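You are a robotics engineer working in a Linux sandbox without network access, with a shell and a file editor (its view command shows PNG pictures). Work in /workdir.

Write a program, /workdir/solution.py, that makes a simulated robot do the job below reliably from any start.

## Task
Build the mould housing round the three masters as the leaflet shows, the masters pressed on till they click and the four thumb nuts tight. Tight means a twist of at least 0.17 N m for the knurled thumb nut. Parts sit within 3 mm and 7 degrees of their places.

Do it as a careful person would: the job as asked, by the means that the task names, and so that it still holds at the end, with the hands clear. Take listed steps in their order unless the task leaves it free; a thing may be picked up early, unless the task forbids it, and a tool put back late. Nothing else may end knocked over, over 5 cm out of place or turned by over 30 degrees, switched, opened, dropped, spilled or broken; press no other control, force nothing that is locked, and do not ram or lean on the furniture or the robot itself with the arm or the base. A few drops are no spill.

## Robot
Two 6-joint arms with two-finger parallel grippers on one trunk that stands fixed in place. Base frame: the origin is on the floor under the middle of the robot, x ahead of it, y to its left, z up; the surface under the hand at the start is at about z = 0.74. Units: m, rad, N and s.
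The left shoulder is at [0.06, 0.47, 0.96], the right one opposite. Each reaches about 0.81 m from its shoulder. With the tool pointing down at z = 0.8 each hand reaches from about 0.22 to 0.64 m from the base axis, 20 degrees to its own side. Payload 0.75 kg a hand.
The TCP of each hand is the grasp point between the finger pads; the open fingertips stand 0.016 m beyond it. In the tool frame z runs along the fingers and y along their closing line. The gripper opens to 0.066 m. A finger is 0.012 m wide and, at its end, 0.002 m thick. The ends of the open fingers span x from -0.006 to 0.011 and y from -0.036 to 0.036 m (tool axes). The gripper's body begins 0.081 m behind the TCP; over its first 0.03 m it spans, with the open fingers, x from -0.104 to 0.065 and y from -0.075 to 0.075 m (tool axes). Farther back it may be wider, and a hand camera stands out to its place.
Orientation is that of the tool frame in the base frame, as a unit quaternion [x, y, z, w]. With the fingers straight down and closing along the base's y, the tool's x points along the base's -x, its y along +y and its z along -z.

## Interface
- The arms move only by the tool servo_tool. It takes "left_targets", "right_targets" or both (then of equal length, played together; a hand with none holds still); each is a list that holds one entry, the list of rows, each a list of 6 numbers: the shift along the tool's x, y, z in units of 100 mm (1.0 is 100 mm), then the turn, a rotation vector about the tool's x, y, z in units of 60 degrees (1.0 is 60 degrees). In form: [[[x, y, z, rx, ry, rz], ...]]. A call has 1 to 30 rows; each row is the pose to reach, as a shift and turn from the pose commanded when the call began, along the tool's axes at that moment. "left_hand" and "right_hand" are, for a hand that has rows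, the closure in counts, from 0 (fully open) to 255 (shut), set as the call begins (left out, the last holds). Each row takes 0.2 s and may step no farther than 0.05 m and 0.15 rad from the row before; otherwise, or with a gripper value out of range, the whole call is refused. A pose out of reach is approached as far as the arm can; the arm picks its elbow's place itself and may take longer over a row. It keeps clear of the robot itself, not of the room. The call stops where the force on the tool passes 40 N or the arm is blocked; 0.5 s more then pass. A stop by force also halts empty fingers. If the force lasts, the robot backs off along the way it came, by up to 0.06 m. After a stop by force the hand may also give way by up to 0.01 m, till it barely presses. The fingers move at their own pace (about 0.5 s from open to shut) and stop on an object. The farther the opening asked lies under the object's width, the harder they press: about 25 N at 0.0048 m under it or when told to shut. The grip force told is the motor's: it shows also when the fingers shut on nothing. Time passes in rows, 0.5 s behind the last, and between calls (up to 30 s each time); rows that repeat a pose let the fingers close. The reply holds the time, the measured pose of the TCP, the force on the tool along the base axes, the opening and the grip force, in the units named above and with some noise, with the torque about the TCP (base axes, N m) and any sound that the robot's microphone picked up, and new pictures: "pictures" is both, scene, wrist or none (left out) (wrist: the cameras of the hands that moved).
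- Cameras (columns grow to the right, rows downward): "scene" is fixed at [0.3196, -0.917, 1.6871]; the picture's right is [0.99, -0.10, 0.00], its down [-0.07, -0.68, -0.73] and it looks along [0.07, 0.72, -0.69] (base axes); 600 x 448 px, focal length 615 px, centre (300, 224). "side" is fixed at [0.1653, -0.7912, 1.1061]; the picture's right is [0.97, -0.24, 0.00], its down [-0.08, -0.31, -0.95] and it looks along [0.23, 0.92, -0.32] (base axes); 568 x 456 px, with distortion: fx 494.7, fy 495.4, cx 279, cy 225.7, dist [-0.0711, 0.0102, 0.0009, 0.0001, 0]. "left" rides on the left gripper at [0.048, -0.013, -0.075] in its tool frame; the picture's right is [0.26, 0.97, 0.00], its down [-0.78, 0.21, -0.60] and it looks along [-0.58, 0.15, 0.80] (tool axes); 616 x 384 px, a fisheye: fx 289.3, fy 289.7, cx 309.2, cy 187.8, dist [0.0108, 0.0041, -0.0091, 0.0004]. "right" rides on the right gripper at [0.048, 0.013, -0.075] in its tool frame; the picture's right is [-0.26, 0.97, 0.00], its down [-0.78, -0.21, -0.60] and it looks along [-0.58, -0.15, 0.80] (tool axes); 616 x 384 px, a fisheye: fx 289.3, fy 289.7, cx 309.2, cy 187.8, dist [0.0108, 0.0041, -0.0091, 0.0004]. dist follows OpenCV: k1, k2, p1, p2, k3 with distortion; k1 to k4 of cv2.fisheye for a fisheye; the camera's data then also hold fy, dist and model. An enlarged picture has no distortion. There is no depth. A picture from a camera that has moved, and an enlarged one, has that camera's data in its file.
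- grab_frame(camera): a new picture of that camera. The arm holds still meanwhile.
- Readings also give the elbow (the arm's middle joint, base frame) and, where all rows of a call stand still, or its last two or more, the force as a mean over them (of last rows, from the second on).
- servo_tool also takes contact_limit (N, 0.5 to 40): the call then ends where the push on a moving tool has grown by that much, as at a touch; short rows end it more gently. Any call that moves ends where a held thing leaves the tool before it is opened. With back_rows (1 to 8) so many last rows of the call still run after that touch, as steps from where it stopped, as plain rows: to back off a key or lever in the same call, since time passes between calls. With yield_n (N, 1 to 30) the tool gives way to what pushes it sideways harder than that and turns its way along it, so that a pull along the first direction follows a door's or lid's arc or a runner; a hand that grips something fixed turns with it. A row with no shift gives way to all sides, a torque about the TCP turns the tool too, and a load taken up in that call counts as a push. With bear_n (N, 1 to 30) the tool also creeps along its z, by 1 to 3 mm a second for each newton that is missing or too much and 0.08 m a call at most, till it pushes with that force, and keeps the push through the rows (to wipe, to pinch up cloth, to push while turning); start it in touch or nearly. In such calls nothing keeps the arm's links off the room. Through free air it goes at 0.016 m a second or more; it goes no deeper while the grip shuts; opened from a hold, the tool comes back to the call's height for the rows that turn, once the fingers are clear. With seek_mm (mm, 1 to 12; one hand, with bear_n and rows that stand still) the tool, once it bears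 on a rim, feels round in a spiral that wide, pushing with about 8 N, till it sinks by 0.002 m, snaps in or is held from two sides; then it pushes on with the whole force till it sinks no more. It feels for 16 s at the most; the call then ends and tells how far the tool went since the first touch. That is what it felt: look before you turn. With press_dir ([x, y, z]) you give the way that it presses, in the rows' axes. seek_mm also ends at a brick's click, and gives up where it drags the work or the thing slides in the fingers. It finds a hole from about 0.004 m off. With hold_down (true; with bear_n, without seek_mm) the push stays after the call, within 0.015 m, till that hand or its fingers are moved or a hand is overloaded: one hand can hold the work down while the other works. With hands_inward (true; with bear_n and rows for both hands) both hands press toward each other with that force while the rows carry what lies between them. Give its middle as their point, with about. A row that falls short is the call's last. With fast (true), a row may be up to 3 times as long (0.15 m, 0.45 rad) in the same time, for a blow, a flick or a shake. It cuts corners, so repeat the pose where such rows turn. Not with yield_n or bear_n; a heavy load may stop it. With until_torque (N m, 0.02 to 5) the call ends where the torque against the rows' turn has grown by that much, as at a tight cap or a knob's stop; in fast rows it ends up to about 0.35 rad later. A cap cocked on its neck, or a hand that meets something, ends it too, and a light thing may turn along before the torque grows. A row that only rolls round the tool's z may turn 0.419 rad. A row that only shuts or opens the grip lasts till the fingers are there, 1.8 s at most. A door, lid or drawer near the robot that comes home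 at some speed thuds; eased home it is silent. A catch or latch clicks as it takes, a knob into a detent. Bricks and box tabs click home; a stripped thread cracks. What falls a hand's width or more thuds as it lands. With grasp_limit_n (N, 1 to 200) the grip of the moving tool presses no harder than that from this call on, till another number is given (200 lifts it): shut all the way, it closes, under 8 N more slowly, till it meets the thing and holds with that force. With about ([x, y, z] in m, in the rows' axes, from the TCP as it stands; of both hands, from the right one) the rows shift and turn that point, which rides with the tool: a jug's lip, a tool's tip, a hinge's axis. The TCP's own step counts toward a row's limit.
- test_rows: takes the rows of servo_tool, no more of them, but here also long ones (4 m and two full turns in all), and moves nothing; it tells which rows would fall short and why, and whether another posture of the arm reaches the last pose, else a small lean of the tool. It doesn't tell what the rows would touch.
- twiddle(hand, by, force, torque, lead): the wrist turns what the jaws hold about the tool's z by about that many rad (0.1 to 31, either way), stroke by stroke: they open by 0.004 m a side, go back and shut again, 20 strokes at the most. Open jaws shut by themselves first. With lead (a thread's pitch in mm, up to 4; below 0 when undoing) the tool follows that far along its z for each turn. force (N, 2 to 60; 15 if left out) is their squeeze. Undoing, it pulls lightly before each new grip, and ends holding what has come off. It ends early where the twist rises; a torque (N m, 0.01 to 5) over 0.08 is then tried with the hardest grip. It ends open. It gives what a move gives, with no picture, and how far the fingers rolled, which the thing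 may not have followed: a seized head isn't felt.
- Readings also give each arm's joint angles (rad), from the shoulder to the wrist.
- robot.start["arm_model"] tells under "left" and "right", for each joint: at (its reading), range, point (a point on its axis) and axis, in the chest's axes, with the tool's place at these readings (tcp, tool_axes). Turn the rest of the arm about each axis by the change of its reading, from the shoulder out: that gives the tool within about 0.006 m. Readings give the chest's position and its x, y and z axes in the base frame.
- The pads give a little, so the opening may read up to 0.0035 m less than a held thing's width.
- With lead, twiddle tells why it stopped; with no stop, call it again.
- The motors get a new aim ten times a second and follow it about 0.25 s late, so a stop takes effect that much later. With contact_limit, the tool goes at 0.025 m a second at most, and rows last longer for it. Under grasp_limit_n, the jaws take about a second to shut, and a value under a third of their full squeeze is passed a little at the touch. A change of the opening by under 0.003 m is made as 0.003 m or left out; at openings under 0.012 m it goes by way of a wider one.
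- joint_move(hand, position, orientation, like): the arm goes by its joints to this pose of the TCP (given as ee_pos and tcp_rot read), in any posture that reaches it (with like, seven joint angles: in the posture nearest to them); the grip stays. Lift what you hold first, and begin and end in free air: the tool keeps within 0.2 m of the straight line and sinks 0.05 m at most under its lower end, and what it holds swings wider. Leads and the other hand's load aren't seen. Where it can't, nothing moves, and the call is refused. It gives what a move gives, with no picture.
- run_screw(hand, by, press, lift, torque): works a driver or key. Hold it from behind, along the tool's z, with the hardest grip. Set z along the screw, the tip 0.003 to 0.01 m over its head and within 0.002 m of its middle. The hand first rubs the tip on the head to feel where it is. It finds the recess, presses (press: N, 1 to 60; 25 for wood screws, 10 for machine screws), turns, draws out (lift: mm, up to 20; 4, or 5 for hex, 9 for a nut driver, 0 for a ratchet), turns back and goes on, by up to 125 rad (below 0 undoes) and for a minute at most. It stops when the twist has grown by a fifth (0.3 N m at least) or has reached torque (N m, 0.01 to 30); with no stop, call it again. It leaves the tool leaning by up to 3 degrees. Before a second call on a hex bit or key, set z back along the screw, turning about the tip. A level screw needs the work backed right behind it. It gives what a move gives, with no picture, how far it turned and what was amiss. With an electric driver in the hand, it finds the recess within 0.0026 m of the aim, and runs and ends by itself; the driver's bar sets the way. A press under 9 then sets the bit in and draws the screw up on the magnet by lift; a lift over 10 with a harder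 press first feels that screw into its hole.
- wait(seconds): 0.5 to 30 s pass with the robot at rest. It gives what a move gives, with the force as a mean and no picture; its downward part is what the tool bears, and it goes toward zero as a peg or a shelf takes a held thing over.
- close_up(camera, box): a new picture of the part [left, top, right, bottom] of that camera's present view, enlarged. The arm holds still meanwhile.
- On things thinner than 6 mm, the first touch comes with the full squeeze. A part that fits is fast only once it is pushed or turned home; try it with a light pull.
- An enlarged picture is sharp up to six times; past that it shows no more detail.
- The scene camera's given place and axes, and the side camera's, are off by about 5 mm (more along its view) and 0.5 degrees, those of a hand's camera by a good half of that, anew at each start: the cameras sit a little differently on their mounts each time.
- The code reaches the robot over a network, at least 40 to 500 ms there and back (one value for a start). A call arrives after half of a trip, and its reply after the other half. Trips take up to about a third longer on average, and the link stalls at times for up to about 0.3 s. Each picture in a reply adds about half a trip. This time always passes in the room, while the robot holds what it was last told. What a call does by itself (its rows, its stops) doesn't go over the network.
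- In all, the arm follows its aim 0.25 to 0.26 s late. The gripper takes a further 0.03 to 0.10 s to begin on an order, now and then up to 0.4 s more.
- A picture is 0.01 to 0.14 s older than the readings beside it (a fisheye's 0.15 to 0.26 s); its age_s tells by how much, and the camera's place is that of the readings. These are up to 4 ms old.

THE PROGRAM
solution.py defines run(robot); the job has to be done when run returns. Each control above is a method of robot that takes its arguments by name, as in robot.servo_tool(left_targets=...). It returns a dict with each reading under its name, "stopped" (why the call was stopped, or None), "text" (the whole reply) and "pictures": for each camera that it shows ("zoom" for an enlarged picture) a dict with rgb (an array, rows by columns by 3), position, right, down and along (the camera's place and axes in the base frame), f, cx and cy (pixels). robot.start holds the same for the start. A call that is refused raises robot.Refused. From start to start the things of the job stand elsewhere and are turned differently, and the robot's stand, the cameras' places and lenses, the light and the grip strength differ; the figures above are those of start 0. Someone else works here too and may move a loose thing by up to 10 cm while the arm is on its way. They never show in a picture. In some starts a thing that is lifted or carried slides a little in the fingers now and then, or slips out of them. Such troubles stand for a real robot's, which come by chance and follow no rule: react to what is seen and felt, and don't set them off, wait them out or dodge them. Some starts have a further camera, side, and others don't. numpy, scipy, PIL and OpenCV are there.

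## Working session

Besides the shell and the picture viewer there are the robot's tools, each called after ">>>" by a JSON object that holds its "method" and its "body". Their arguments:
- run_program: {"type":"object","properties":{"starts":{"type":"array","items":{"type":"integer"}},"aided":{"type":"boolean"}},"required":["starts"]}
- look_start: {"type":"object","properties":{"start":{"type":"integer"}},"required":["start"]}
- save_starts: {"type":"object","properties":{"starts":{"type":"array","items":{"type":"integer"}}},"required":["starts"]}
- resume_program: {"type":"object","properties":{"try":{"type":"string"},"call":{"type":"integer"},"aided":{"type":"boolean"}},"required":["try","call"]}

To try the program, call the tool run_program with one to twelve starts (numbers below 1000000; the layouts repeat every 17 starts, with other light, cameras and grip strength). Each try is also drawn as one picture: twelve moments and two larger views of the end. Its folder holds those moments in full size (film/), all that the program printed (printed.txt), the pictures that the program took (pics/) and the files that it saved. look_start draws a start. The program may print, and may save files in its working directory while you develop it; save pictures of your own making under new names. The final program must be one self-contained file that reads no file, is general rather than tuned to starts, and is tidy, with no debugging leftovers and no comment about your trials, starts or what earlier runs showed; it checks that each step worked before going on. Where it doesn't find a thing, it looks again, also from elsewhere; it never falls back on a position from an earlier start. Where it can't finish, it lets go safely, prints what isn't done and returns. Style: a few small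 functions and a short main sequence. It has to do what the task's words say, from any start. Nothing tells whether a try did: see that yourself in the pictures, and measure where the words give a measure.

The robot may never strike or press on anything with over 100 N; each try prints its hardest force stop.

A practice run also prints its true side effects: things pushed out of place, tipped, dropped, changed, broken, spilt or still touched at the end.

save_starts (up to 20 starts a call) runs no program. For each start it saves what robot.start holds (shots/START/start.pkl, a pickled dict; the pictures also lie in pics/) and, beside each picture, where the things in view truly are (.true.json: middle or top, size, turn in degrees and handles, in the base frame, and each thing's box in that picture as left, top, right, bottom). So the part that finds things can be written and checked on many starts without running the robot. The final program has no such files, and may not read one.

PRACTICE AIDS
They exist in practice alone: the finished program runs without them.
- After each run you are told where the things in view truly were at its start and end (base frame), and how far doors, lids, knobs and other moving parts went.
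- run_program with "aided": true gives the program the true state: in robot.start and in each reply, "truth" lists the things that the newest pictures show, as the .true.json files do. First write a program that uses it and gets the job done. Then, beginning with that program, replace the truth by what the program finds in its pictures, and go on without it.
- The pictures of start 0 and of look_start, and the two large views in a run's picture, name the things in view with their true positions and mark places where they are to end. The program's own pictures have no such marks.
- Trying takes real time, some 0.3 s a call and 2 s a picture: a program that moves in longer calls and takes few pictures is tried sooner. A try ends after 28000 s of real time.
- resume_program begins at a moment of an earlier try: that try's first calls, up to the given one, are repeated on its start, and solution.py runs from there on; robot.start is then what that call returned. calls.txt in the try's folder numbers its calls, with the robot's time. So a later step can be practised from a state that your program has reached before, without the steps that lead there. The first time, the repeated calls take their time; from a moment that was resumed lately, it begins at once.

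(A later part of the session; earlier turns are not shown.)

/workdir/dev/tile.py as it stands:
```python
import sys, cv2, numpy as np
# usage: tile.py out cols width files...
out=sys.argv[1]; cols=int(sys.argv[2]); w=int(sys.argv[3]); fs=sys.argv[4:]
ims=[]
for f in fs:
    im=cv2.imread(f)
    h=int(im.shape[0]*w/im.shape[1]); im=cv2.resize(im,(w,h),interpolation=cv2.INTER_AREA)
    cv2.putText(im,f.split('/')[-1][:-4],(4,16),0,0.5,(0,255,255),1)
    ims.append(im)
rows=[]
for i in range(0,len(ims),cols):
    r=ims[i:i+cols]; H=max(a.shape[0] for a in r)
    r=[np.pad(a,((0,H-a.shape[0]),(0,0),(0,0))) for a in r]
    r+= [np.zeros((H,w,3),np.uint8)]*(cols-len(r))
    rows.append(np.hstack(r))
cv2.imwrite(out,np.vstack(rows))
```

```bash
cd /workdir; cat runs/029_start22/log.txt | cut -c1-220
```

```text
[900 1067] === slot 12 nut
[900 1067]  plan nut [ -55. -327.   -6.    0.    5.]  cost 1.4 right angle 15 w 25 cpu 4
[904 1079]    1 nut  fit [ -55.2 -327.1   -5.4    0.6    3.6] sup 0.63 88 change [-0.6  0.2  0.1 -0.1 -0.6 -0.9]
[916 1091]    2 nut held fit [ -53.4 -327.3   29.6    0.3  138.7] sup 0.71 65 change [-0.1 -0.3 -0.4  0.2 -0.3  0. ]
[916 1091]    seat right lean 15 [ 45.  -75.   62.1]
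[918 1095]    3 nut held fit [ 44.  -73.8  81.2   0.1  45.1] sup 0.74 65 change [ 0.1 -0.  -0.2  0.2  0.  -0. ]
[919 1095]    4 byframe [  -0.6   -0.6   48.     0.4 -179.9] sup 0.64 99
[919 1095]    5 plate [-0.3 -1.2  0.   0.   0. ] sup 0.78 111
[926 1102]     gate h 1.4 stray 0.28 load -1.4 w 23.8
[936 1111]     end h 1.5 stray 0.65 load 0.0 w 23.8
[941 1115]    6 byframe [  -0.2   -0.8   48.     0.4 -180. ] sup 0.75 74
[941 1115]    7 plate [-0.3 -1.6  0.   0.   0. ] sup 0.91 34
[942 1115]    8 nut  fit [ 44.9 -76.5  62.3   0.1  45. ] sup 0.64 88 change [ 0.1 -0.1  0.2 -0.1 -0.  -0.1]
[947 1127]     hold h 4.7 stray 3.09 load 22.5 w 0.0
[948 1127]    9 byframe [ -0.4  -0.2  48.    0.4 180. ] sup 0.63 74
[948 1127]    10 plate [-0.9 -1.4  0.   0.   0. ] sup 0.75 32
[949 1127]    11 nut  fit [ 44.5 -76.2  61.6   0.3  45. ] sup 0.73 88 change [ 0.2 -0.  -0.7  0.1  0.3  0. ]
[954 1134]    12 nut  fit [ 45.7 -76.3  62.2   0.2  45. ] sup 0.73 89 change [ 0.8 -0.9  0.6  0.  -0.1 -0. ]
[967 1169]    13 nut  fit [ 45.4 -75.6  61.6   0.2  45. ] sup 0.73 89 change [ 0.3  0.7  0.2  0.  -0.  -0. ]
[980 1204]    14 nut  fit [ 45.8 -75.6  60.8   0.1  45. ] sup 0.71 89 change [ 0.3 -0.3  0.1 -0.1 -0.1  0. ]
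[993 1238]    15 nut  fit [ 46.2 -74.8  59.7   0.1  45. ] sup 0.72 89 change [ 0.8  0.3 -0.3  0.   0.  -0. ]
[1006 1273]    16 nut  fit [ 46.2 -74.8  58.6   0.   45. ] sup 0.72 89 change [-0.  -0.1 -0.2 -0.1 -0.1  0. ]
[1027 1315]    17 nut  fit [ 46.4 -74.5  57.6   0.   45. ] sup 0.70 89 change [ 0.3  0.1 -0.2  0.  -0.  -0. ]
[1038 1335]    18 nut  fit [ 45.7 -74.3  57.1   0.3  45. ] sup 0.68 89 change [-0.3  0.7 -0.1  0.1  0.3 -0. ]
[1043 1341]    WRENCH 0.162 0.04 0.19 0.28 0.27 0.28 turned 2127 right span 130 lean 25
[1045 1343]    19 nut  fit [ 45.3 -74.3  57.4   0.4  45. ] sup 0.70 89 change [-0.3  0.3  0.3  0.1  0.1  0. ]
[1050 1349]    WRENCH 0.162 0.23 0.20 0.06 -0.02 0.29 turned 2152 right span 130 lean 25
[1052 1352]    20 nut  fit [ 44.9 -75.   57.7   0.5  45. ] sup 0.72 89 change [-0.7 -0.2  0.4  0.1  0.1  0. ]
[1057 1358]    WRENCH 0.162 0.24 0.19 0.05 0.05 0.23 turned 2177 right span 130 lean 25
[1059 1360]    21 nut  fit [ 44.8 -75.2  57.7   0.7  45. ] sup 0.72 89 change [-0.3 -0.1  0.   0.1  0.1  0. ]
[1064 1366]    WRENCH 0.162 0.25 0.20 0.08 0.02 0.19 turned 2202 right span 130 lean 25
[1067 1369]    22 nut  fit [ 44.7 -74.6  58.5   0.7  45. ] sup 0.74 88 change [ 0.4  0.5  0.8  0.   0.  -0. ]
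[1069 1373] === slot 13 nut
[1069 1373]  plan nut [-156.  -62.   -5.    0.    2.]  cost 1.0 left angle 15 w 25 cpu 7
[1073 1385]    23 nut  fit [-155.1  -61.7   -3.5    0.2    2.6] sup 0.70 88 change [ 0.4 -0.   2.  -0.2 -0.1  0.4]
[1085 1396]    24 nut held fit [-153.1  -62.4   32.1    0.7  -57.7] sup 0.76 64 change [ 1.   0.1 -0.3 -0.6 -0.6 -0. ]
[1085 1396]    seat left lean 14 [45.  75.  62.1]
[1087 1400]    25 nut held fit [ 45.1  73.8  84.1   0.8 -44.6] sup 0.75 64 change [ 0.1  0.1 -0.3 -0.   0.6  0. ]
[1088 1400]    26 byframe [  0.6   2.8  48.    0.4 179.7] sup 0.59 104
[1088 1400]    27 plate [-0.1  2.4 -0.   0.   0. ] sup 0.67 104
[1101 1412]     gate h 4.8 stray 0.43 load -0.4 w 23.8
[1112 1421]     end h -0.5 stray 0.64 load 8.2 w 23.5
[1119 1428]    28 byframe [  0.7   2.9  47.9   0.4 179.7] sup 0.65 71
[1119 1428]    29 plate [-0.5  2.6 -0.   0.  -0. ] sup 0.74 32
[1120 1428]    30 nut  fit [ 44.9  77.6  62.2   0.1 -45. ] sup 0.62 88 change [ 0.2  0.2  0.1 -0.   0.1  0.1]
[1124 1439]     hold h 3.8 stray 0.94 load 25.0 w 0.0
[1125 1439]    31 byframe [  0.5   3.4  47.9   0.4 179.9] sup 0.71 46
[1125 1439]    32 plate [-0.   2.7 -0.   0.   0.3] sup 0.82 26
[1126 1439]    33 nut  fit [ 44.9  78.1  62.4   0.3 -44.6] sup 0.64 87 change [ 0.   0.1  0.3 -0.2  0.1  0. ]
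[1134 1450]    34 nut  fit [ 45.1  76.4  62.4   0.2 -44.6] sup 0.59 87 change [ 1.2 -1.1  0.   0.  -0.2  0. ]
[1145 1489]    35 nut  fit [ 44.9  75.8  61.8   0.1 -44.6] sup 0.61 87 change [ 0.3 -0.6  0.6  0.1 -0.1 -0. ]
[1154 1527]    36 nut  fit [ 44.7  75.3  60.8   0.1 -44.6] sup 0.61 87 change [ 0.2 -0.4  0.2  0.1 -0.1  0. ]
[1163 1565]    37 nut  fit [ 44.3  75.4  58.8   0.3 -44.6] sup 0.57 87 change [-0.3 -0.2 -0.8  0.  -0.2 -0. ]
[1192 1620]    38 nut  fit [ 44.3  75.   57.7   0.3 -44.6] sup 0.57 87 change [ 0.3 -0.3  0.1 -0.1 -0.1 -0. ]
[1196 1627]    39 nut  fit [ 44.   75.3  57.2   0.3 -44.6] sup 0.61 87 change [-0.4 -0.  -0.6 -0.1  0.1  0. ]
[1204 1636]    WRENCH 0.100 0.12 0.04 0.21 0.18 0.21 turned 2230 left span 270 lean 0
[1206 1638]    40 nut  fit [ 44.   75.4  56.9   0.4 -44.6] sup 0.58 87 change [-0.   0.1 -0.3 -0.1  0.1  0. ]
[1211 1644]    WRENCH 0.100 0.25 0.27 0.27 0.27 0.23 turned 2255 left span 270 lean 0
[1213 1646]    41 nut  fit [ 44.2  75.5  56.7   0.5 -44.6] sup 0.57 87 change [ 0.1  0.2 -0.2 -0.2  0.1  0. ]
[1218 1653]    WRENCH 0.100 0.26 0.27 0.30 0.31 0.30 turned 2280 left span 270 lean 0
[1220 1655]    42 nut  fit [ 43.8  75.3  57.6   0.4 -44.6] sup 0.62 87 change [-0.2 -0.4  0.9  0.   0.   0. ]
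[1225 1661]    WRENCH 0.100 0.26 0.18 0.05 0.04 0.21 turned 2305 left span 270 lean 0
[1228 1664]    43 nut  fit [ 43.9  75.1  58.    0.5 -44.6] sup 0.65 88 change [ 0.2 -0.1  0.4 -0.   0.   0. ]
[1230 1668] === slot 14 nut
[1230 1668]  plan nut [-196.   20.  -11.   33.  154.]  cost 1.7 left angle 30 w 25 cpu 10
[1233 1676]    44 nut  fit [-195.9   18.7  -13.7   28.6  157.9] sup 0.60 67 change [ 0.8  1.6 -2.5 -1.4 -4.9  0. ]
[1253 1694]    45 nut held fit [-196.6   19.9   23.3   26.2  157.5] sup 0.64 54 change [-1.5  0.4  2.5  0.   3.8 -0. ]
[1253 1694]    seat left lean 27 [-45.  -75.   62.1]
[1256 1702]    46 nut held fit [-45.1 -72.7  87.8   3.1 150. ] sup 0.42 56 change [ 0.4 -0.2  1.6 -0.  -3.2  0. ]
[1257 1702]    47 byframe [   0.2   -0.4   47.9    0.4 -179.6] sup 0.81 33
[1257 1702]    48 plate [-0.  -0.7 -0.   0.   0.4] sup 0.00 0
[1263 1708]     gate h 4.1 stray 0.39 load 1.7 w 22.4
[1270 1714]     end h 2.5 stray 0.38 load 3.5 w 22.1
[1277 1720]    49 nut held fit [-45.5 -75.2  81.7   1.1 150.2] sup 0.39 57 change [-0.5 -0.2 -0.   0.1 -0.5  0. ]
[1278 1720]    50 byframe [  -2.7    0.6   48.     0.4 -179.7] sup 0.85 36
[1278 1720]    51 plate [-2.3  0.4  0.   0.  -0.1] sup 0.88 18
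[1294 1735]     gate h 4.1 stray 0.45 load 6.4 w 22.1
[1302 1742]     end h 2.9 stray 0.87 load 7.6 w 22.1
[1307 1746]    52 nut held fit [-48.4 -72.9  80.7   0.7 149.9] sup 0.38 57 change [-0.8 -0.  -1.1 -0.1 -0.3  0. ]
[1308 1746]    53 byframe [ -1.9   0.3  48.    0.4 179.5] sup 0.79 35
[1308 1746]    54 plate [-1.9 -0.2  0.   0.  -0.4] sup 0.95 12
[1318 1756]     gate h 2.0 stray 0.42 load 2.5 w 22.1
[1323 1760]     end h 2.1 stray 0.36 load -0.1 w 22.1
[1330 1766]    55 byframe [ -2.1   0.2  48.    0.4 179.4] sup 0.76 44
[1330 1766]    56 plate [-2.2 -0.3  0.   0.  -0.4] sup 0.95 34
[1331 1766]    57 nut  fit [-47.5 -74.9  62.2   0.  149.6] sup 0.31 70 change [-0.1 -0.2  0.1 -0.  -0.  -0. ]
[1338 1789]     hold h 4.6 stray 4.09 load 24.3 w 0.0
[1339 1789]    58 byframe [ -2.7  -1.5  48.    0.2 179. ] sup 0.78 139
[1339 1789]    59 plate [-2.7 -2.3  0.   0.  -0.7] sup 0.91 177
[1340 1789]    60 nut  fit [-48.4 -76.7  63.1   0.  149.3] sup 0.65 87 change [-0.1 -0.1  0.9  0.1  0.   0. ]
[1346 1798]    61 nut  fit [-48.  -74.5  62.4   0.  149.3] sup 0.65 87 change [ 0.7 -2.1 -0.7 -0.1  0.  -0. ]
[1357 1838]    62 nut  fit [-48.4 -74.   61.6   0.  149.3] sup 0.66 87 change [ 0.6 -0.3  0.5 -0.1  0.  -0. ]
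[1375 1884]    63 nut  fit [-48.6 -74.   60.5   0.  149.3] sup 0.66 87 change [ 0.2  0.2  0.1 -0.1  0.  -0. ]
[1384 1921]    64 nut  fit [-48.  -73.6  59.9   0.  149.3] sup 0.66 87 change [-0.3 -0.7  0.6  0.  -0.  -0. ]
[1413 1977]    65 nut  fit [-48.2 -73.8  58.8   0.  149.3] sup 0.66 87 change [ 0.1  0.2  0.   0.  -0.  -0. ]
[1431 2012]    66 nut  fit [-48.2 -74.4  57.9   0.  149.3] sup 0.56 87 change [-0.3  0.6 -0.9  0.1  0.1  0. ]
[1441 2022]    WRENCH 0.120 0.29 0.27 0.31 0.39 0.37 turned 2477 right span 270 lean 0
[1443 2024]    67 nut  fit [-48.4 -74.9  58.7   0.  149.3] sup 0.55 87 change [-0.1  0.5  0.8  0.  -0.   0. ]
[1448 2030]    WRENCH 0.120 0.11 0.08 0.20 0.32 0.36 turned 2502 right span 270 lean 0
[1450 2033]    68 nut  fit [-48.1 -74.5  58.    0.  149.3] sup 0.57 87 change [-0.1 -0.5 -0.7  0.1  0.1  0. ]
[1455 2039]    WRENCH 0.120 0.27 0.11 0.12 0.17 0.37 turned 2527 right span 270 lean 0
[1457 2041]    69 nut  fit [-48.2 -74.1  57.8   0.  149.3] sup 0.55 87 change [ 0.3 -0.2 -0.2  0.1  0.1  0. ]
[1462 2047]    WRENCH 0.120 0.23 0.10 0.13 0.21 0.28 turned 2552 right span 270 lean 0
[1465 2050]    70 nut  fit [-48.  -74.1  58.    0.  149.3] sup 0.66 87 change [-0.2 -0.1  0.2  0.  -0.  -0. ]
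[1467 2054] === slot 15 nut
[1467 2054]  plan nut [-179. -365.  -11.   90.   89.]  cost 4.3 right angle 40 w 25 cpu 15
[1472 2067]    71 nut  fit [-179.8 -364.   -11.4   89.7   89.3] sup 0.63 87 change [ 0.7  1.2  0.6 -0.5 -0.3  0.1]
[1483 2077]    72 nut held fit [-178.1 -361.5   24.4  116.3   89.3] sup 0.16 65 change [  0.    0.6   2.3  -0.1 -26.8  -0. ]
[1483 2077] TROUBLE inspect:1595 < pick:1631 < carry:1973 < seat:1992 < fill:2009 < persist:2055 the nut is not seen in the hand
[1493 2094]    73 nut held fit [-143.5 -125.4   20.9   89.5  -76. ] sup 0.09 59 change [ 1.  -0.2 -0.1  0.2  0.1 -0. ]
[1527 2159]    74 byframe [ -2.8   1.2  48.    0.  179.3] sup 0.67 943
[1527 2159]    75 plate [-2.7  1.  -0.   0.  -0.5] sup 0.72 886
[1527 2159] STOCK 12 views; missing [] cpu 20
[1527 2159]    nut [-134, -146, -6, 0, 88]
[1527 2159]  plan nut [-134. -146.   -6.    0.   88.]  cost 1.7 left angle 15 w 25 cpu 20
[1530 2170]    76 nut  fit [-133.5 -146.3   -3.9    1.2   87.6] sup 0.64 70 change [ 0.  -0.6  1.6  1.2  0.3 -0. ]
[1544 2184]    77 nut held fit [-133.1 -145.2   33.1    1.   132.9] sup 0.63 57 change [-0.   0.1  0.2 -0.2  0.6 -0. ]
[1544 2184]    seat left lean 14 [-45.   75.   62.1]
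[1546 2187]    78 nut held fit [-48.6  77.1  85.8   0.4 179.2] sup 0.66 57 change [ 0.  -0.   0.2 -0.1 -0.4 -0. ]
[1547 2187]    79 byframe [ -2.9  -0.5  48.1   0.  179.3] sup 0.83 69
[1547 2187]    80 plate [-3.2 -4.1 -0.4  0.  -0.7] sup 0.76 37
[1563 2202]     gate h -0.1 stray 1.94 load 2.9 w 22.4
[1568 2206]     end h -2.7 stray 1.39 load 6.1 w 22.4
[1575 2212]    81 byframe [ -2.2  -4.7  50.1   0.  179.3] sup 0.07 74
[1575 2212]    82 plate [-3.  -3.2 -0.4  0.  -0.8] sup 0.01 55
[1575 2212] TROUBLE track_plate:1581 < look_at_slot:1586 < seat:1997 < fill:2009 < persist:2055 the base plate is not where it was
[1575 2212] GAVE UP enough
```

View /workdir/runs/029_start22/film.png

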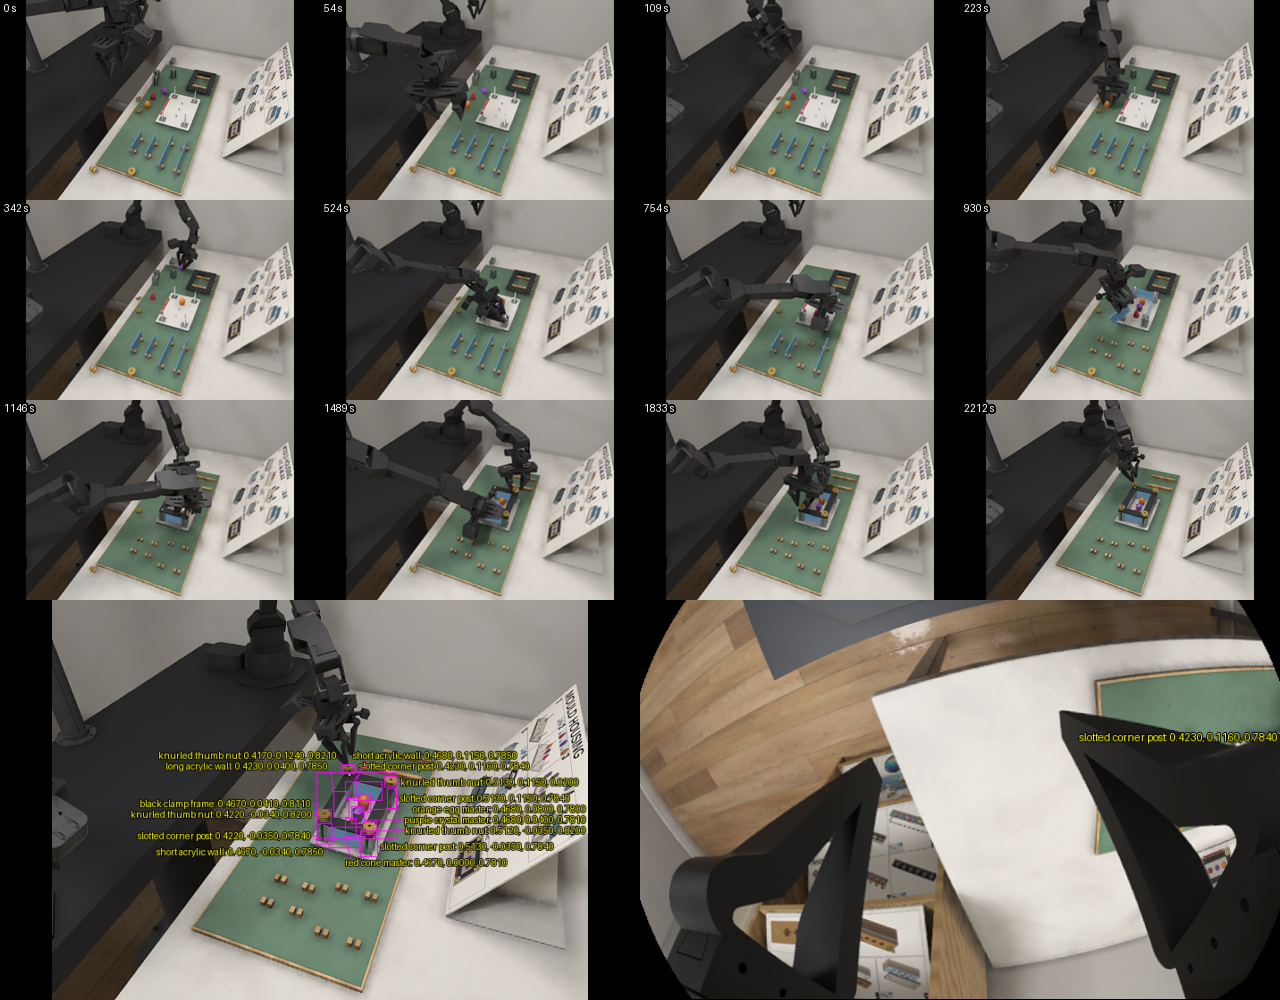

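```bash
cd /workdir; ls -la --time-style=full-iso runs/029_start22/{state12.pkl,state13.pkl,state14.pkl,state15.pkl,log.txt,film.png}; grep -n "turn\|regrip" runs/029_start22/steps.txt | cut -d: -f2- | sed -n 1,110p | cut -c1-200
```

```text
-rw-r--r-- 1 agent agent 1305672 1970-01-01 00:00:00.000000000 +0000 runs/029_start22/film.png
-rw-r--r-- 1 agent agent   10910 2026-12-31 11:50:41.740329057 +0000 runs/029_start22/log.txt
-rw-r--r-- 1 agent agent 1438242 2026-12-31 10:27:56.796347891 +0000 runs/029_start22/state12.pkl
-rw-r--r-- 1 agent agent 1438286 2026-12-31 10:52:02.770732694 +0000 runs/029_start22/state13.pkl
-rw-r--r-- 1 agent agent 1438290 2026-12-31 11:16:49.705186126 +0000 runs/029_start22/state14.pkl
-rw-r--r-- 1 agent agent 1438291 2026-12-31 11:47:32.772608440 +0000 runs/029_start22/state15.pkl
[954]     regrip h -0.1 stray 1.28 load -0.2 w 36.7
[956]    turn 130 at 130 [-0.7  1.4  0.4  0.1  0.1 -0. ] tw 0.19 mz 0.09 Mv 0.13 lag6 0.05 w 22.4 ff 29 F [ -7.8 -11.5   0.9] hold 24
[958]     regrip h 0.5 stray 1.02 load 0.6 w 38.4
[960]    turn 260 at 130 [-1.4  1.6  1.1  0.1 -0.   0.3] tw 0.20 mz 0.11 Mv 0.13 lag6 0.05 w 22.4 ff 29 F [ -8.7 -11.6   0.5] hold 24
[962]     regrip h -0.0 stray 0.55 load 0.8 w 38.4
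[964]    turn 390 at 130 [-1.7  2.1  0.6  0.  -0.   0.2] tw 0.03 mz 0.15 Mv 0.06 lag6 0.05 w 22.4 ff 29 F [3.4 3.4 2.2] hold 24
[967]     regrip h -0.1 stray 1.40 load -0.3 w 38.4
[969]    turn 520 at 130 [-2.3  1.9  0.3 -0.2  0.3  0.3] tw 0.23 mz 0.06 Mv 0.14 lag6 0.10 w 22.1 ff 29 F [ -9.4 -12.3   1.2] hold 25
[971]     regrip h -0.8 stray 0.89 load 1.0 w 38.1
[973]    turn 650 at 130 [-1.7  2.   0.1  0.1  0.1  0.3] tw 0.22 mz 0.08 Mv 0.15 lag6 0.05 w 22.4 ff 29 F [ -7.7 -11.2   0.1] hold 26
[975]     regrip h -0.1 stray 1.20 load 1.1 w 38.4
[977]    turn 780 at 130 [-2.2  2.2  0.7 -0.  -0.   0.3] tw 0.20 mz 0.06 Mv 0.11 lag6 0.04 w 22.4 ff 30 F [-10.5 -11.1   1.3] hold 25
[980]     regrip h -0.3 stray 0.36 load 0.6 w 38.4
[982]    turn 910 at 130 [-1.6  2.   0.4 -0.1  0.1  0.3] tw 0.21 mz 0.07 Mv 0.13 lag6 0.10 w 22.4 ff 29 F [ -9.6 -11.3   1.1] hold 25
[984]     regrip h -0.1 stray 0.80 load 1.4 w 38.4
[986]    turn 1040 at 130 [-2.3  2.3  0.3  0.   0.1  0.3] tw 0.22 mz 0.11 Mv 0.14 lag6 0.06 w 22.4 ff 28 F [ -8.7 -11.3   0.6] hold 26
[988]     regrip h -0.2 stray 0.98 load 0.5 w 38.4
[990]    turn 1170 at 130 [-2.1  2.3  0.3  0.   0.1  0.2] tw 0.22 mz 0.05 Mv 0.14 lag6 0.05 w 22.1 ff 29 F [ -9.5 -11.1   0.9] hold 25
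[993]     regrip h -0.6 stray 1.05 load 0.6 w 38.1
[995]    turn 1300 at 130 [-2.1  1.7  0.3 -0.1  0.1  0.2] tw 0.20 mz -0.01 Mv 0.11 lag6 0.05 w 22.4 ff 29 F [ -9.9 -12.6   0.3] hold 25
[997]     regrip h -1.0 stray 0.77 load 1.3 w 38.4
[999]    turn 1430 at 130 [-1.6  1.7 -0.5  0.   0.3  0.1] tw 0.19 mz -0.00 Mv 0.12 lag6 0.09 w 22.4 ff 30 F [ -9.3 -11.6   0.4] hold 25
[1001]     regrip h 0.7 stray 0.20 load 0.0 w 38.4
[1003]    turn 1560 at 130 [-1.   1.1  1.1 -0.  -0.   0.3] tw 0.22 mz 0.19 Mv 0.17 lag6 0.07 w 22.4 ff 29 F [ -8.2 -10.3   0.9] hold 26
[1006]     regrip h 0.1 stray 1.13 load 0.0 w 38.4
[1008]    turn 1690 at 130 [-2.   2.1  0.6 -0.1  0.4  0.4] tw 0.20 mz 0.19 Mv 0.16 lag6 0.15 w 22.1 ff 29 F [-5.3 -6.1  1. ] hold 25
[1010]     regrip h -0.3 stray 0.69 load 1.3 w 38.1
[1011]    turn 1712 at 22 [-0.7 -1.7 -0.2 -0.4 -0.   0.3] tw 0.16 mz 0.02 Mv 0.12 lag6 0.08 w 22.4 ff 30 F [11.8  8.9 -1. ] hold 25
[1012]    turn 1733 at 43 [-1.5 -0.9 -0.3 -0.4  0.3  0.1] tw 0.16 mz 0.02 Mv 0.15 lag6 0.02 w 22.4 ff 29 F [ 8.2  5.8 -1.5] hold 25
[1013]    turn 1755 at 65 [-2.3 -0.6 -0.   0.1  0.   0.1] tw 0.04 mz -0.06 Mv 0.04 lag6 0.04 w 22.4 ff 29 F [2.2 1.8 0.6] hold 26
[1014]    turn 1777 at 87 [-2.8  0.2 -0.1  0.   0.2  0.2] tw 0.17 mz 0.01 Mv 0.12 lag6 0.04 w 22.1 ff 29 F [-8.4 -9.7  0.8] hold 26
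[1015]    turn 1798 at 108 [-2.8  1.5  0.   0.   0.2  0.1] tw 0.19 mz -0.02 Mv 0.11 lag6 0.03 w 22.1 ff 28 F [-10.2 -11.5   0.2] hold 25
[1016]    turn 1820 at 130 [-2.5  2.1  0.1 -0.   0.1  0.5] tw 0.25 mz 0.12 Mv 0.16 lag6 0.08 w 22.1 ff 29 F [ -9.  -11.5   0.5] hold 26
[1018]     regrip h 0.2 stray 0.63 load 1.6 w 38.1
[1019]    turn 1842 at 22 [-0.6  0.  -0.5  0.  -0.1  0.1] tw 0.16 mz -0.01 Mv 0.13 lag6 0.08 w 22.4 ff 30 F [12.   9.3 -1.4] hold 26
[1020]    turn 1863 at 43 [-1.   0.1 -0.4  0.   0.1 -0. ] tw 0.13 mz -0.00 Mv 0.12 lag6 0.04 w 22.4 ff 29 F [10.9  8.5 -1.8] hold 25
[1021]    turn 1885 at 65 [-1.2  0.3 -0.3 -0.1  0.2 -0.1] tw 0.08 mz 0.02 Mv 0.09 lag6 0.01 w 22.4 ff 29 F [7.2 5.8 0.1] hold 25
[1022]    turn 1907 at 87 [-1.6  1.  -0.4  0.3 -0.2  0.2] tw 0.14 mz -0.01 Mv 0.11 lag6 0.02 w 22.4 ff 29 F [-5.8 -6.7  0.8] hold 26
[1023]    turn 1928 at 108 [-1.5  1.1 -0.3  0.1 -0.   0. ] tw 0.18 mz 0.08 Mv 0.13 lag6 -0.00 w 22.4 ff 29 F [ -7.7 -10.    0.2] hold 26
[1024]    turn 1950 at 130 [-1.3  1.6 -0.2  0.2  0.1  0.2] tw 0.20 mz 0.04 Mv 0.13 lag6 0.04 w 22.4 ff 29 F [ -9.2 -11.9   0.3] hold 26
[1027]     regrip h -0.6 stray 0.85 load 0.0 w 38.4
[1028]    turn 1972 at 22 [-1.  -1.  -0.3  0.  -0.  -0.1] tw 0.16 mz -0.01 Mv 0.13 lag6 0.06 w 22.4 ff 29 F [11.7  9.2 -0.9] hold 25
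[1029]    turn 1993 at 43 [-1.5 -0.6 -0.2 -0.2  0.2  0.1] tw 0.13 mz 0.01 Mv 0.12 lag6 0.04 w 22.4 ff 29 F [10.6  8.8 -2.1] hold 25
[1030]    turn 2015 at 65 [-2.  -0.3 -0.1  0.   0.3 -0.1] tw 0.09 mz 0.01 Mv 0.10 lag6 0.03 w 22.4 ff 29 F [ 3.1  3.6 -2.4] hold 25
[1031]    turn 2037 at 87 [-2.2  0.2 -0.1 -0.   0.3 -0.2] tw 0.15 mz -0.03 Mv 0.11 lag6 -0.02 w 22.4 ff 29 F [-8.8 -9.4  1. ] hold 25
[1032]    turn 2058 at 108 [-2.2  0.9 -0.1  0.   0.1  0.1] tw 0.19 mz -0.02 Mv 0.13 lag6 0.02 w 22.4 ff 29 F [ -9.8 -10.6   0.1] hold 25
[1033]    turn 2080 at 130 [-2.1  1.6  0.2 -0.1  0.1  0.3] tw 0.29 mz 0.06 Mv 0.21 lag6 0.07 w 22.4 ff 29 F [ -9.1 -12.7   0.3] hold 24
[1035]     regrip h -2.9 stray 0.54 load 0.2 w 38.4
[1036]    turn 2102 at 22 [-0.8 -0.9 -1.4 -0.1  0.   0.4] tw 0.31 mz 0.11 Mv 0.27 lag6 0.14 w 23.0 ff 29 F [13.2 10.6 -2.5] hold 26
[1038]     regrip h -0.7 stray 1.58 load -2.8 w 37.8
[1039]    turn 2107 at 55 [-1.3 -1.2 -0.6 -0.1  0.1  0.3] tw 0.04 mz -0.06 Mv 0.03 lag6 0.12 w 22.7 ff 29 F [9.4 8.2 0.4] hold 25
[1040]    turn 2112 at 60 [-1.3 -0.8 -0.5 -0.3  0.1  0.3] tw 0.19 mz 0.12 Mv 0.18 lag6 0.08 w 22.1 ff 29 F [-0.4 -2.3 -1.1] hold 24
[1041]    turn 2117 at 65 [-1.2 -0.5 -0.7 -0.5  0.2  0.5] tw 0.28 mz 0.20 Mv 0.28 lag6 0.15 w 22.1 ff 29 F [2.6 1.1 1.3] hold 25
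[1042]    turn 2122 at 70 [-1.4 -0.5 -0.6 -0.3  0.1  0.6] tw 0.27 mz 0.25 Mv 0.26 lag6 0.18 w 22.1 ff 29 F [-3.  -4.3 -0.4] hold 26
[1043]    turn 2127 at 75 [-1.6 -0.4 -0.6 -0.3  0.2  0.7] tw 0.28 mz 0.18 Mv 0.26 lag6 0.20 w 22.1 ff 29 F [-7.  -8.2 -0.5] hold 26
[1045]     regrip h -0.4 stray 0.61 load 1.0 w 38.1
[1046]    turn 2132 at 55 [-0.4 -0.7 -0.4 -0.1 -0.4  0.4] tw 0.23 mz 0.12 Mv 0.22 lag6 0.12 w 23.8 ff 29 F [10.8  7.7 -1.8] hold 26
[1047]    turn 2137 at 60 [-1.  -1.1 -0.3 -0.4  0.1  0.7] tw 0.20 mz 0.16 Mv 0.20 lag6 0.19 w 23.8 ff 29 F [-5.2 -5.4 -0.2] hold 25
[1048]    turn 2142 at 65 [-1.2 -0.8 -0.4 -0.3  0.3  0.3] tw 0.06 mz 0.01 Mv 0.06 lag6 0.13 w 23.2 ff 30 F [1.5 0.4 1.7] hold 25
[1049]    turn 2147 at 70 [-1.8 -0.9 -0.4 -0.2  0.3  0.3] tw -0.02 mz -0.08 Mv -0.03 lag6 0.13 w 22.7 ff 29 F [-7.6 -7.8  1.5] hold 26
[1050]    turn 2152 at 75 [-1.5 -0.6 -0.4 -0.2  0.1  0.6] tw 0.29 mz 0.20 Mv 0.28 lag6 0.18 w 22.1 ff 29 F [-7.3 -6.9  1.3] hold 25
[1052]     regrip h -0.1 stray 0.79 load 0.5 w 38.1
[1053]    turn 2157 at 55 [-0.2  0.4 -0.1 -0.2 -0.2  0.5] tw 0.24 mz 0.15 Mv 0.24 lag6 0.12 w 23.8 ff 29 F [9.6 7.9 0.3] hold 25
[1054]    turn 2162 at 60 [-0.1  0.4  0.  -0.3 -0.3  0.4] tw 0.19 mz 0.17 Mv 0.19 lag6 0.07 w 23.8 ff 29 F [6.8 5.9 0.4] hold 25
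[1055]    turn 2167 at 65 [-0.4  0.1 -0.3 -0.2 -0.1  0.2] tw 0.05 mz 0.07 Mv 0.05 lag6 0.06 w 23.5 ff 29 F [ 5.3  4.7 -0.9] hold 24
[1056]    turn 2172 at 70 [-0.9  0.  -0.2  0.1  0.2 -0.1] tw 0.05 mz -0.03 Mv 0.04 lag6 0.02 w 22.7 ff 29 F [-2.5 -3.8 -0.7] hold 25
[1057]    turn 2177 at 75 [-1.3  0.2 -0.3 -0.4  0.   0.6] tw 0.23 mz 0.14 Mv 0.21 lag6 0.14 w 22.1 ff 29 F [-7.9 -7.9  0.2] hold 24
[1059]     regrip h -0.5 stray 0.02 load -0.2 w 38.1
[1060]    turn 2182 at 55 [-0.4  0.  -0.6 -0.1 -0.1  0.3] tw 0.25 mz 0.17 Mv 0.25 lag6 0.10 w 23.8 ff 29 F [ 9.9  8.4 -1.1] hold 25
[1061]    turn 2187 at 60 [-0.2  0.4 -0.6  0.  -0.4  0.2] tw 0.20 mz 0.13 Mv 0.20 lag6 0.05 w 23.8 ff 29 F [ 9.1  8.8 -1.1] hold 25
[1062]    turn 2192 at 65 [-1.   0.  -0.7 -0.  -0.   0.1] tw 0.08 mz 0.03 Mv 0.07 lag6 0.06 w 23.5 ff 29 F [-5.6 -6.4 -0.6] hold 26
[1063]    turn 2197 at 70 [-1.8 -0.3 -0.5 -0.4  0.4 -0.1] tw 0.02 mz -0.04 Mv 0.01 lag6 0.01 w 22.7 ff 29 F [-3.4 -4.   1.3] hold 25
[1064]    turn 2202 at 75 [-1.9 -0.2 -0.3 -0.3  0.1  0.5] tw 0.19 mz 0.09 Mv 0.17 lag6 0.12 w 22.1 ff 29 F [-6.6 -8.1  0.6] hold 25
[1134]     regrip h -4.7 stray 2.57 load -1.8 w 36.7
[1138]    turn 270 at 270 [-0.7 -0.4  0.1 -0.1  0.2  0.1] tw 0.13 mz 0.12 Mv 0.12 lag6 0.06 w 23.8 ff 29 F [ 7.5 -6.8  0. ] hold 26
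[1140]     regrip h -2.6 stray 0.77 load -1.1 w 37.8
[1142]    turn 540 at 270 [-0.7  0.1 -2.4  0.1  0.2  0.1] tw 0.13 mz 0.12 Mv 0.12 lag6 0.07 w 23.8 ff 29 F [ 8.1 -6.5 -0.3] hold 26
[1145]     regrip h -2.2 stray 0.94 load -1.4 w 37.8
[1147]    turn 810 at 270 [-0.8  0.6 -2.   0.1  0.3 -0.1] tw 0.12 mz 0.11 Mv 0.11 lag6 0.01 w 23.8 ff 29 F [12.6 -9.5 -0.2] hold 27
[1149]     regrip h -1.9 stray 1.02 load -2.3 w 37.8
[1151]    turn 1080 at 270 [-0.7  0.3 -1.9  0.   0.4 -0.1] tw 0.11 mz 0.10 Mv 0.10 lag6 0.01 w 23.8 ff 29 F [12.2 -8.4  0.1] hold 27
[1154]     regrip h -0.5 stray 0.43 load -1.6 w 37.8
[1156]    turn 1350 at 270 [ 0.2  1.  -0.2  0.  -0.1  0.3] tw 0.12 mz 0.12 Mv 0.12 lag6 0.08 w 23.8 ff 29 F [11.3 -7.3  0.4] hold 28
[1158]     regrip h 0.8 stray 0.27 load -1.3 w 37.8
[1160]    turn 1620 at 270 [ 0.6  1.2  0.9 -0.1 -0.1  0.1] tw 0.12 mz 0.12 Mv 0.12 lag6 0.04 w 23.5 ff 30 F [-0.1  0.4 -4.2] hold 27
[1163]     regrip h 0.4 stray 0.68 load -1.8 w 38.4
[1164]    turn 1642 at 22 [-0.2  0.3  0.5  0.   0.   0. ] tw 0.10 mz 0.10 Mv 0.10 lag6 0.04 w 23.5 ff 29 F [-2.5  1.9 -0.1] hold 28
[1165]    turn 1665 at 45 [-0.2  0.3  0.6 -0.1 -0.   0.3] tw 0.07 mz 0.07 Mv 0.07 lag6 0.08 w 23.5 ff 30 F [ 1.  -1.6  0.1] hold 28
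[1166]    turn 1687 at 68 [-0.2  0.2  0.4 -0.1 -0.1  0.3] tw 0.05 mz 0.05 Mv 0.05 lag6 0.08 w 23.5 ff 29 F [ 2.8 -2.9  0.5] hold 28
[1167]    turn 1710 at 90 [-0.1  0.2  0.6  0.1 -0.1  0.2] tw 0.10 mz 0.09 Mv 0.09 lag6 0.09 w 23.5 ff 29 F [-8.7  6.7  0.2] hold 27
[1168]    turn 1732 at 112 [-0.1  0.2  0.5 -0.1  0.   0.2] tw 0.11 mz 0.11 Mv 0.11 lag6 0.07 w 23.5 ff 29 F [ 1.  -1.4 -0.3] hold 27
[1169]    turn 1755 at 135 [-0.   0.2  0.6 -0.2 -0.   0.1] tw 0.13 mz 0.13 Mv 0.13 lag6 0.04 w 23.5 ff 29 F [ 4.8 -3.9 -0.5] hold 27
[1170]    turn 1777 at 158 [-0.   0.1  0.6 -0.1 -0.1  0.4] tw 0.10 mz 0.10 Mv 0.10 lag6 0.10 w 23.5 ff 29 F [-0.5  1.   0.1] hold 27
[1171]    turn 1800 at 180 [-0.  -0.1  0.5 -0.1  0.1  0.2] tw 0.11 mz 0.11 Mv 0.11 lag6 0.06 w 23.2 ff 28 F [-1.   0.1  0.1] hold 28
[1172]    turn 1822 at 202 [-0.1 -0.2  0.4 -0.   0.2  0. ] tw 0.07 mz 0.06 Mv 0.06 lag6 0.04 w 23.2 ff 29 F [ 6.3 -4.2  0. ] hold 27
[1173]    turn 1845 at 225 [-0.   0.1  0.7 -0.   0.1  0.3] tw 0.10 mz 0.09 Mv 0.09 lag6 0.08 w 23.2 ff 29 F [ 7.  -6.9 -1. ] hold 27
[1174]    turn 1867 at 247 [-0.1  0.1  0.6 -0.1  0.1  0.2] tw 0.08 mz 0.08 Mv 0.08 lag6 0.06 w 23.2 ff 29 F [ 1.8 -1.1 -0.5] hold 28
[1175]    turn 1890 at 270 [-0.2  0.1  0.6  0.   0.   0.3] tw 0.11 mz 0.11 Mv 0.11 lag6 0.09 w 23.2 ff 29 F [-3.5  2.   0.6] hold 29
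[1177]     regrip h -0.6 stray 0.78 load -2.1 w 38.4
[1178]    turn 1912 at 22 [-0.2  0.5 -0.4  0.1  0.1  0.3] tw 0.13 mz 0.13 Mv 0.13 lag6 0.10 w 23.0 ff 29 F [ 0.6 -0.9 -1.2] hold 27
[1179]    turn 1935 at 45 [-0.5 -0.4 -0.2 -0.2 -0.1  0.6] tw 0.06 mz 0.06 Mv 0.06 lag6 0.15 w 22.4 ff 30 F [ 1.3 -2.1  0.4] hold 28
[1180]    turn 1957 at 68 [-0.7 -0.3 -0.2 -0.2  0.   0.4] tw 0.10 mz 0.10 Mv 0.10 lag6 0.12 w 22.4 ff 30 F [-1.   0.9 -1. ] hold 29
[1181]    turn 1980 at 90 [-0.7 -0.2 -0.2  0.   0.   0.1] tw 0.13 mz 0.13 Mv 0.13 lag6 0.07 w 22.4 ff 29 F [ 7.1 -7.1 -0.1] hold 27
[1182]    turn 2002 at 112 [-0.7 -0.  -0.2 -0.1  0.   0.3] tw 0.13 mz 0.13 Mv 0.13 lag6 0.10 w 22.4 ff 29 F [ 0.7 -0.6 -1. ] hold 29
[1183]    turn 2025 at 135 [-0.7  0.1 -0.1 -0.2  0.1  0.4] tw 0.10 mz 0.10 Mv 0.10 lag6 0.10 w 22.4 ff 28 F [ 3.5 -2.2  1.1] hold 28
[1184]    turn 2047 at 158 [-0.4  0.2 -0.4 -0.1  0.   0.4] tw 0.10 mz 0.10 Mv 0.10 lag6 0.10 w 22.1 ff 29 F [-0.4 -0.5  0.1] hold 28
[1185]    turn 2070 at 180 [-0.3  0.4 -0.3 -0.1 -0.   0.1] tw 0.12 mz 0.12 Mv 0.12 lag6 0.06 w 22.1 ff 29 F [ 0.6 -0.6  0.4] hold 27
[1186]    turn 2092 at 202 [-0.2  0.4 -0.3 -0.2  0.   0.3] tw 0.09 mz 0.09 Mv 0.09 lag6 0.09 w 22.1 ff 29 F [ 4.1 -2.9 -0.3] hold 28
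[1187]    turn 2115 at 225 [-0.   0.3 -0.3 -0.1  0.1  0.4] tw 0.08 mz 0.08 Mv 0.08 lag6 0.10 w 22.1 ff 29 F [-0.5 -0.6  1.2] hold 27
[1188]    turn 2137 at 247 [-0.2  0.1 -0.1 -0.1  0.1  0.3] tw 0.13 mz 0.13 Mv 0.13 lag6 0.08 w 22.1 ff 29 F [ 0.2 -1.2  0. ] hold 28
```

```bash
cd /workdir; python3 dev/tile.py out/t.jpg 4 380 runs/029_start22/s0{72,73,78,79,80,81,82,46}.jpg
```

```text
(no output)
```

```bash
cd /workdir; grep "turn\|regrip" runs/029_start22/steps.txt | awk -F'[][]' '$2>1188 && $2<1230 || $2>1425' | cut -c1-200
```

```text
[1189]    turn 2160 at 270 [-0.2 -0.  -0.1 -0.   0.1  0.3] tw 0.13 mz 0.12 Mv 0.12 lag6 0.08 w 22.1 ff 29 F [ 5.3 -4.7  0.4] hold 27
[1192]     regrip h 0.0 stray 1.14 load -2.1 w 38.1
[1193]    turn 2182 at 22 [-0.   0.8  0.1 -0.1 -0.   0. ] tw 0.19 mz 0.18 Mv 0.18 lag6 0.03 w 22.1 ff 29 F [-8.3  5.9  0.8] hold 29
[1194]    turn 2205 at 45 [ 0.1  0.8  0.  -0.1 -0.   0.6] tw 0.25 mz 0.23 Mv 0.23 lag6 0.13 w 22.1 ff 28 F [-9.2  6.4 -0.7] hold 27
[1196]     regrip h 7.2 stray 1.30 load -1.2 w 38.1
[1200]    turn 2210 at 125 [-0.4 -0.   0.   0.  -0.   0.1] tw 0.12 mz 0.12 Mv 0.12 lag6 0.07 w 23.2 ff 29 F [ 7.  -5.2  0.6] hold 27
[1201]    turn 2215 at 130 [-0.7  0.1  0.  -0.   0.  -0.1] tw 0.04 mz 0.04 Mv 0.04 lag6 0.02 w 22.4 ff 29 F [-1.2  0.1  0. ] hold 28
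[1202]    turn 2220 at 135 [-0.5  0.1  0.1 -0.1  0.2  0.3] tw 0.21 mz 0.21 Mv 0.21 lag6 0.08 w 22.1 ff 29 F [-10.4   7.4  -0.4] hold 28
[1203]    turn 2225 at 140 [-0.4  0.1  0.  -0.1  0.1  0.3] tw 0.18 mz 0.18 Mv 0.18 lag6 0.09 w 22.1 ff 29 F [ 7.2 -5.4  0. ] hold 27
[1204]    turn 2230 at 145 [-0.2  0.1  0.  -0.2  0.1  0.6] tw 0.21 mz 0.21 Mv 0.21 lag6 0.14 w 22.1 ff 29 F [ 5.9 -7.1  0.3] hold 28
[1206]     regrip h -1.3 stray 0.12 load -0.9 w 38.1
[1207]    turn 2235 at 125 [-0.  -0.  -1.2 -0.1 -0.   0.4] tw 0.25 mz 0.25 Mv 0.25 lag6 0.10 w 23.8 ff 29 F [-2.2  2.3 -1.3] hold 28
[1208]    turn 2240 at 130 [-0.  -0.1 -1.2 -0.1  0.   0.4] tw 0.27 mz 0.27 Mv 0.27 lag6 0.11 w 23.8 ff 29 F [-6.7  3.8  0.2] hold 29
[1209]    turn 2245 at 135 [-0.   0.  -1.2 -0.2 -0.   0.7] tw 0.27 mz 0.27 Mv 0.27 lag6 0.16 w 23.8 ff 28 F [-8.1  5.5 -1.8] hold 28
[1210]    turn 2250 at 140 [-0.  -0.  -1.2 -0.2 -0.1  0.6] tw 0.27 mz 0.27 Mv 0.27 lag6 0.13 w 23.8 ff 28 F [ 6.5 -5.   0. ] hold 26
[1211]    turn 2255 at 145 [-0.5  0.1 -1.   0.   0.3  0.4] tw 0.23 mz 0.23 Mv 0.23 lag6 0.10 w 23.8 ff 29 F [-12.5   9.1   0. ] hold 28
[1213]     regrip h -1.3 stray 0.26 load -1.4 w 37.8
[1214]    turn 2260 at 125 [-0.2 -0.2 -1.2  0.   0.1  0.5] tw 0.26 mz 0.26 Mv 0.26 lag6 0.13 w 22.1 ff 29 F [ 5.9 -6.1 -0.7] hold 28
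[1215]    turn 2265 at 130 [-0.2 -0.2 -1.2 -0.   0.1  0.6] tw 0.27 mz 0.27 Mv 0.27 lag6 0.14 w 22.1 ff 29 F [11.8 -9.3 -1.9] hold 28
[1216]    turn 2270 at 135 [-0.1 -0.2 -1.2 -0.1  0.1  0.5] tw 0.30 mz 0.30 Mv 0.30 lag6 0.13 w 22.1 ff 29 F [-1.5  0.1 -6.5] hold 28
[1217]    turn 2275 at 140 [-0.2 -0.2 -1.1 -0.1  0.1  0.7] tw 0.31 mz 0.31 Mv 0.31 lag6 0.15 w 22.1 ff 29 F [-11.3   7.5  -6.9] hold 28
[1218]    turn 2280 at 145 [-0.3 -0.1 -1.1 -0.   0.1  0.4] tw 0.30 mz 0.30 Mv 0.30 lag6 0.11 w 22.1 ff 29 F [ 2.6 -1.9 -3.3] hold 28
[1220]     regrip h -1.0 stray 0.76 load -1.3 w 38.1
[1221]    turn 2285 at 125 [ 0.5  0.1 -0.9  0.  -0.   0.6] tw 0.26 mz 0.27 Mv 0.27 lag6 0.15 w 23.8 ff 29 F [11.  -8.8  0.9] hold 28
[1222]    turn 2290 at 130 [ 0.3  0.1 -0.9 -0.   0.   0.4] tw 0.18 mz 0.19 Mv 0.19 lag6 0.11 w 23.8 ff 29 F [ 14.4 -11.8  -0.4] hold 28
[1223]    turn 2295 at 135 [ 0.   0.1 -0.8 -0.1  0.1  0.3] tw 0.05 mz 0.05 Mv 0.05 lag6 0.08 w 23.0 ff 29 F [ 4.8 -4.1 -0.4] hold 28
[1224]    turn 2300 at 140 [-0.6  0.3 -0.6  0.1  0.1 -0. ] tw 0.04 mz 0.04 Mv 0.04 lag6 0.05 w 22.4 ff 29 F [10.3 -7.6 -0.1] hold 28
[1225]    turn 2305 at 145 [-0.  -0.1 -0.8  0.1 -0.1  0.6] tw 0.21 mz 0.21 Mv 0.21 lag6 0.16 w 22.1 ff 29 F [ 6.2 -6.7  0.5] hold 28
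[1426]    turn 2430 at 270 [-1.1  0.4 -1.7 -0.2  0.3  0.8] tw 0.25 mz 0.25 Mv 0.25 lag6 0.18 w 22.1 ff 28 F [-0.2  0.5 -0.4] hold 25
[1428]     regrip h -0.7 stray 1.78 load -2.1 w 38.1
[1429]    turn 2452 at 22 [-0.8 -0.4 -0.8 -0.1  0.2  0.9] tw 0.27 mz 0.28 Mv 0.28 lag6 0.20 w 22.1 ff 29 F [7.5 8.7 0.4] hold 24
[1431]     regrip h 7.2 stray 2.68 load -1.1 w 38.1
[1437]    turn 2457 at 125 [-0.2 -0.4 -1.1 -0.3  0.2  0.8] tw 0.29 mz 0.29 Mv 0.29 lag6 0.18 w 23.0 ff 29 F [5.2 5.3 0.5] hold 25
[1438]    turn 2462 at 130 [-0.2 -0.4 -1.1 -0.   0.   0.7] tw 0.27 mz 0.28 Mv 0.28 lag6 0.16 w 23.0 ff 29 F [ 9.3 11.1  0.1] hold 25
[1439]    turn 2467 at 135 [-0.3 -0.5 -1.1 -0.2  0.2  0.8] tw 0.31 mz 0.30 Mv 0.30 lag6 0.18 w 23.0 ff 29 F [-10.1 -12.1  -1.2] hold 25
[1440]    turn 2472 at 140 [-0.4 -0.4 -1.1 -0.3  0.1  0.8] tw 0.39 mz 0.39 Mv 0.39 lag6 0.18 w 23.0 ff 29 F [ 7.1  8.  -0.9] hold 25
[1441]    turn 2477 at 145 [-0.5 -0.3 -1.1 -0.3  0.2  0.9] tw 0.37 mz 0.37 Mv 0.37 lag6 0.21 w 23.0 ff 29 F [7.1 6.7 1.1] hold 25
[1443]     regrip h -2.7 stray 0.40 load -0.7 w 37.8
[1444]    turn 2482 at 125 [-0.  -0.4 -2.7 -0.2  0.2  0.8] tw 0.11 mz 0.11 Mv 0.11 lag6 0.19 w 23.2 ff 29 F [ 6.5  7.8 -0.2] hold 25
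[1445]    turn 2487 at 130 [-0.3 -1.4 -2.5 -0.4  0.2  0.2] tw 0.08 mz 0.08 Mv 0.08 lag6 0.08 w 22.4 ff 29 F [ 4.1  6.2 -4.4] hold 26
[1446]    turn 2492 at 135 [-0.3 -1.  -2.4 -0.1  0.2  0.6] tw 0.20 mz 0.20 Mv 0.20 lag6 0.17 w 22.1 ff 29 F [ 5.3  6.6 -4.1] hold 25
[1447]    turn 2497 at 140 [-0.2 -0.8 -2.3 -0.3  0.1  0.7] tw 0.32 mz 0.32 Mv 0.32 lag6 0.16 w 22.1 ff 29 F [ 1.6  2.2 -4.2] hold 26
[1448]    turn 2502 at 145 [-0.4 -0.8 -2.3 -0.2 -0.   1.3] tw 0.36 mz 0.36 Mv 0.36 lag6 0.26 w 22.1 ff 29 F [ 0.7 -0.1 -5.5] hold 25
[1450]     regrip h -1.5 stray 1.43 load -2.5 w 38.1
[1451]    turn 2507 at 125 [-0.3 -1.6 -1.1 -0.3  0.2  0.7] tw 0.27 mz 0.27 Mv 0.27 lag6 0.18 w 23.8 ff 28 F [-3.2 -4.2 -0.2] hold 26
[1452]    turn 2512 at 130 [-0.6 -1.8 -1.2 -0.4  0.3  0.2] tw 0.11 mz 0.11 Mv 0.11 lag6 0.08 w 23.0 ff 29 F [3.8 3.8 0.7] hold 25
[1453]    turn 2517 at 135 [-0.8 -1.9 -1.3 -0.4  0.3  0.2] tw 0.12 mz 0.12 Mv 0.12 lag6 0.08 w 22.4 ff 29 F [6.9 7.7 0.6] hold 25
[1454]    turn 2522 at 140 [-0.9 -1.2 -1.2 -0.2  0.3  0.7] tw 0.17 mz 0.17 Mv 0.17 lag6 0.17 w 22.1 ff 28 F [ 1.   1.6 -0.7] hold 26
[1455]    turn 2527 at 145 [-0.8 -1.2 -0.8 -0.4  0.3  0.6] tw 0.37 mz 0.37 Mv 0.37 lag6 0.15 w 22.1 ff 29 F [-11.3 -12.7  -2.9] hold 25
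[1457]     regrip h -0.9 stray 0.87 load -1.8 w 38.1
[1458]    turn 2532 at 125 [-0.3 -1.8 -0.8 -0.2 -0.1  0.7] tw 0.23 mz 0.23 Mv 0.23 lag6 0.17 w 23.8 ff 29 F [-0.6 -0.8  0. ] hold 25
[1459]    turn 2537 at 130 [-0.6 -2.1 -0.8 -0.2  0.2  0.6] tw 0.10 mz 0.10 Mv 0.10 lag6 0.17 w 23.2 ff 29 F [-7.2 -9.6 -0.8] hold 25
[1460]    turn 2542 at 135 [-1.  -2.9 -0.6 -0.5  0.4  0.6] tw 0.13 mz 0.14 Mv 0.14 lag6 0.18 w 22.4 ff 29 F [-10.6 -12.5   0.7] hold 25
[1461]    turn 2547 at 140 [-0.9 -2.5 -0.6 -0.6  0.6  0.3] tw 0.21 mz 0.22 Mv 0.22 lag6 0.11 w 22.1 ff 29 F [-12.2 -14.7   0.2] hold 25
[1462]    turn 2552 at 145 [-0.6 -1.5 -0.7 -0.4  0.3  0.9] tw 0.28 mz 0.28 Mv 0.28 lag6 0.21 w 22.1 ff 29 F [7.6 8.6 0.7] hold 25
```

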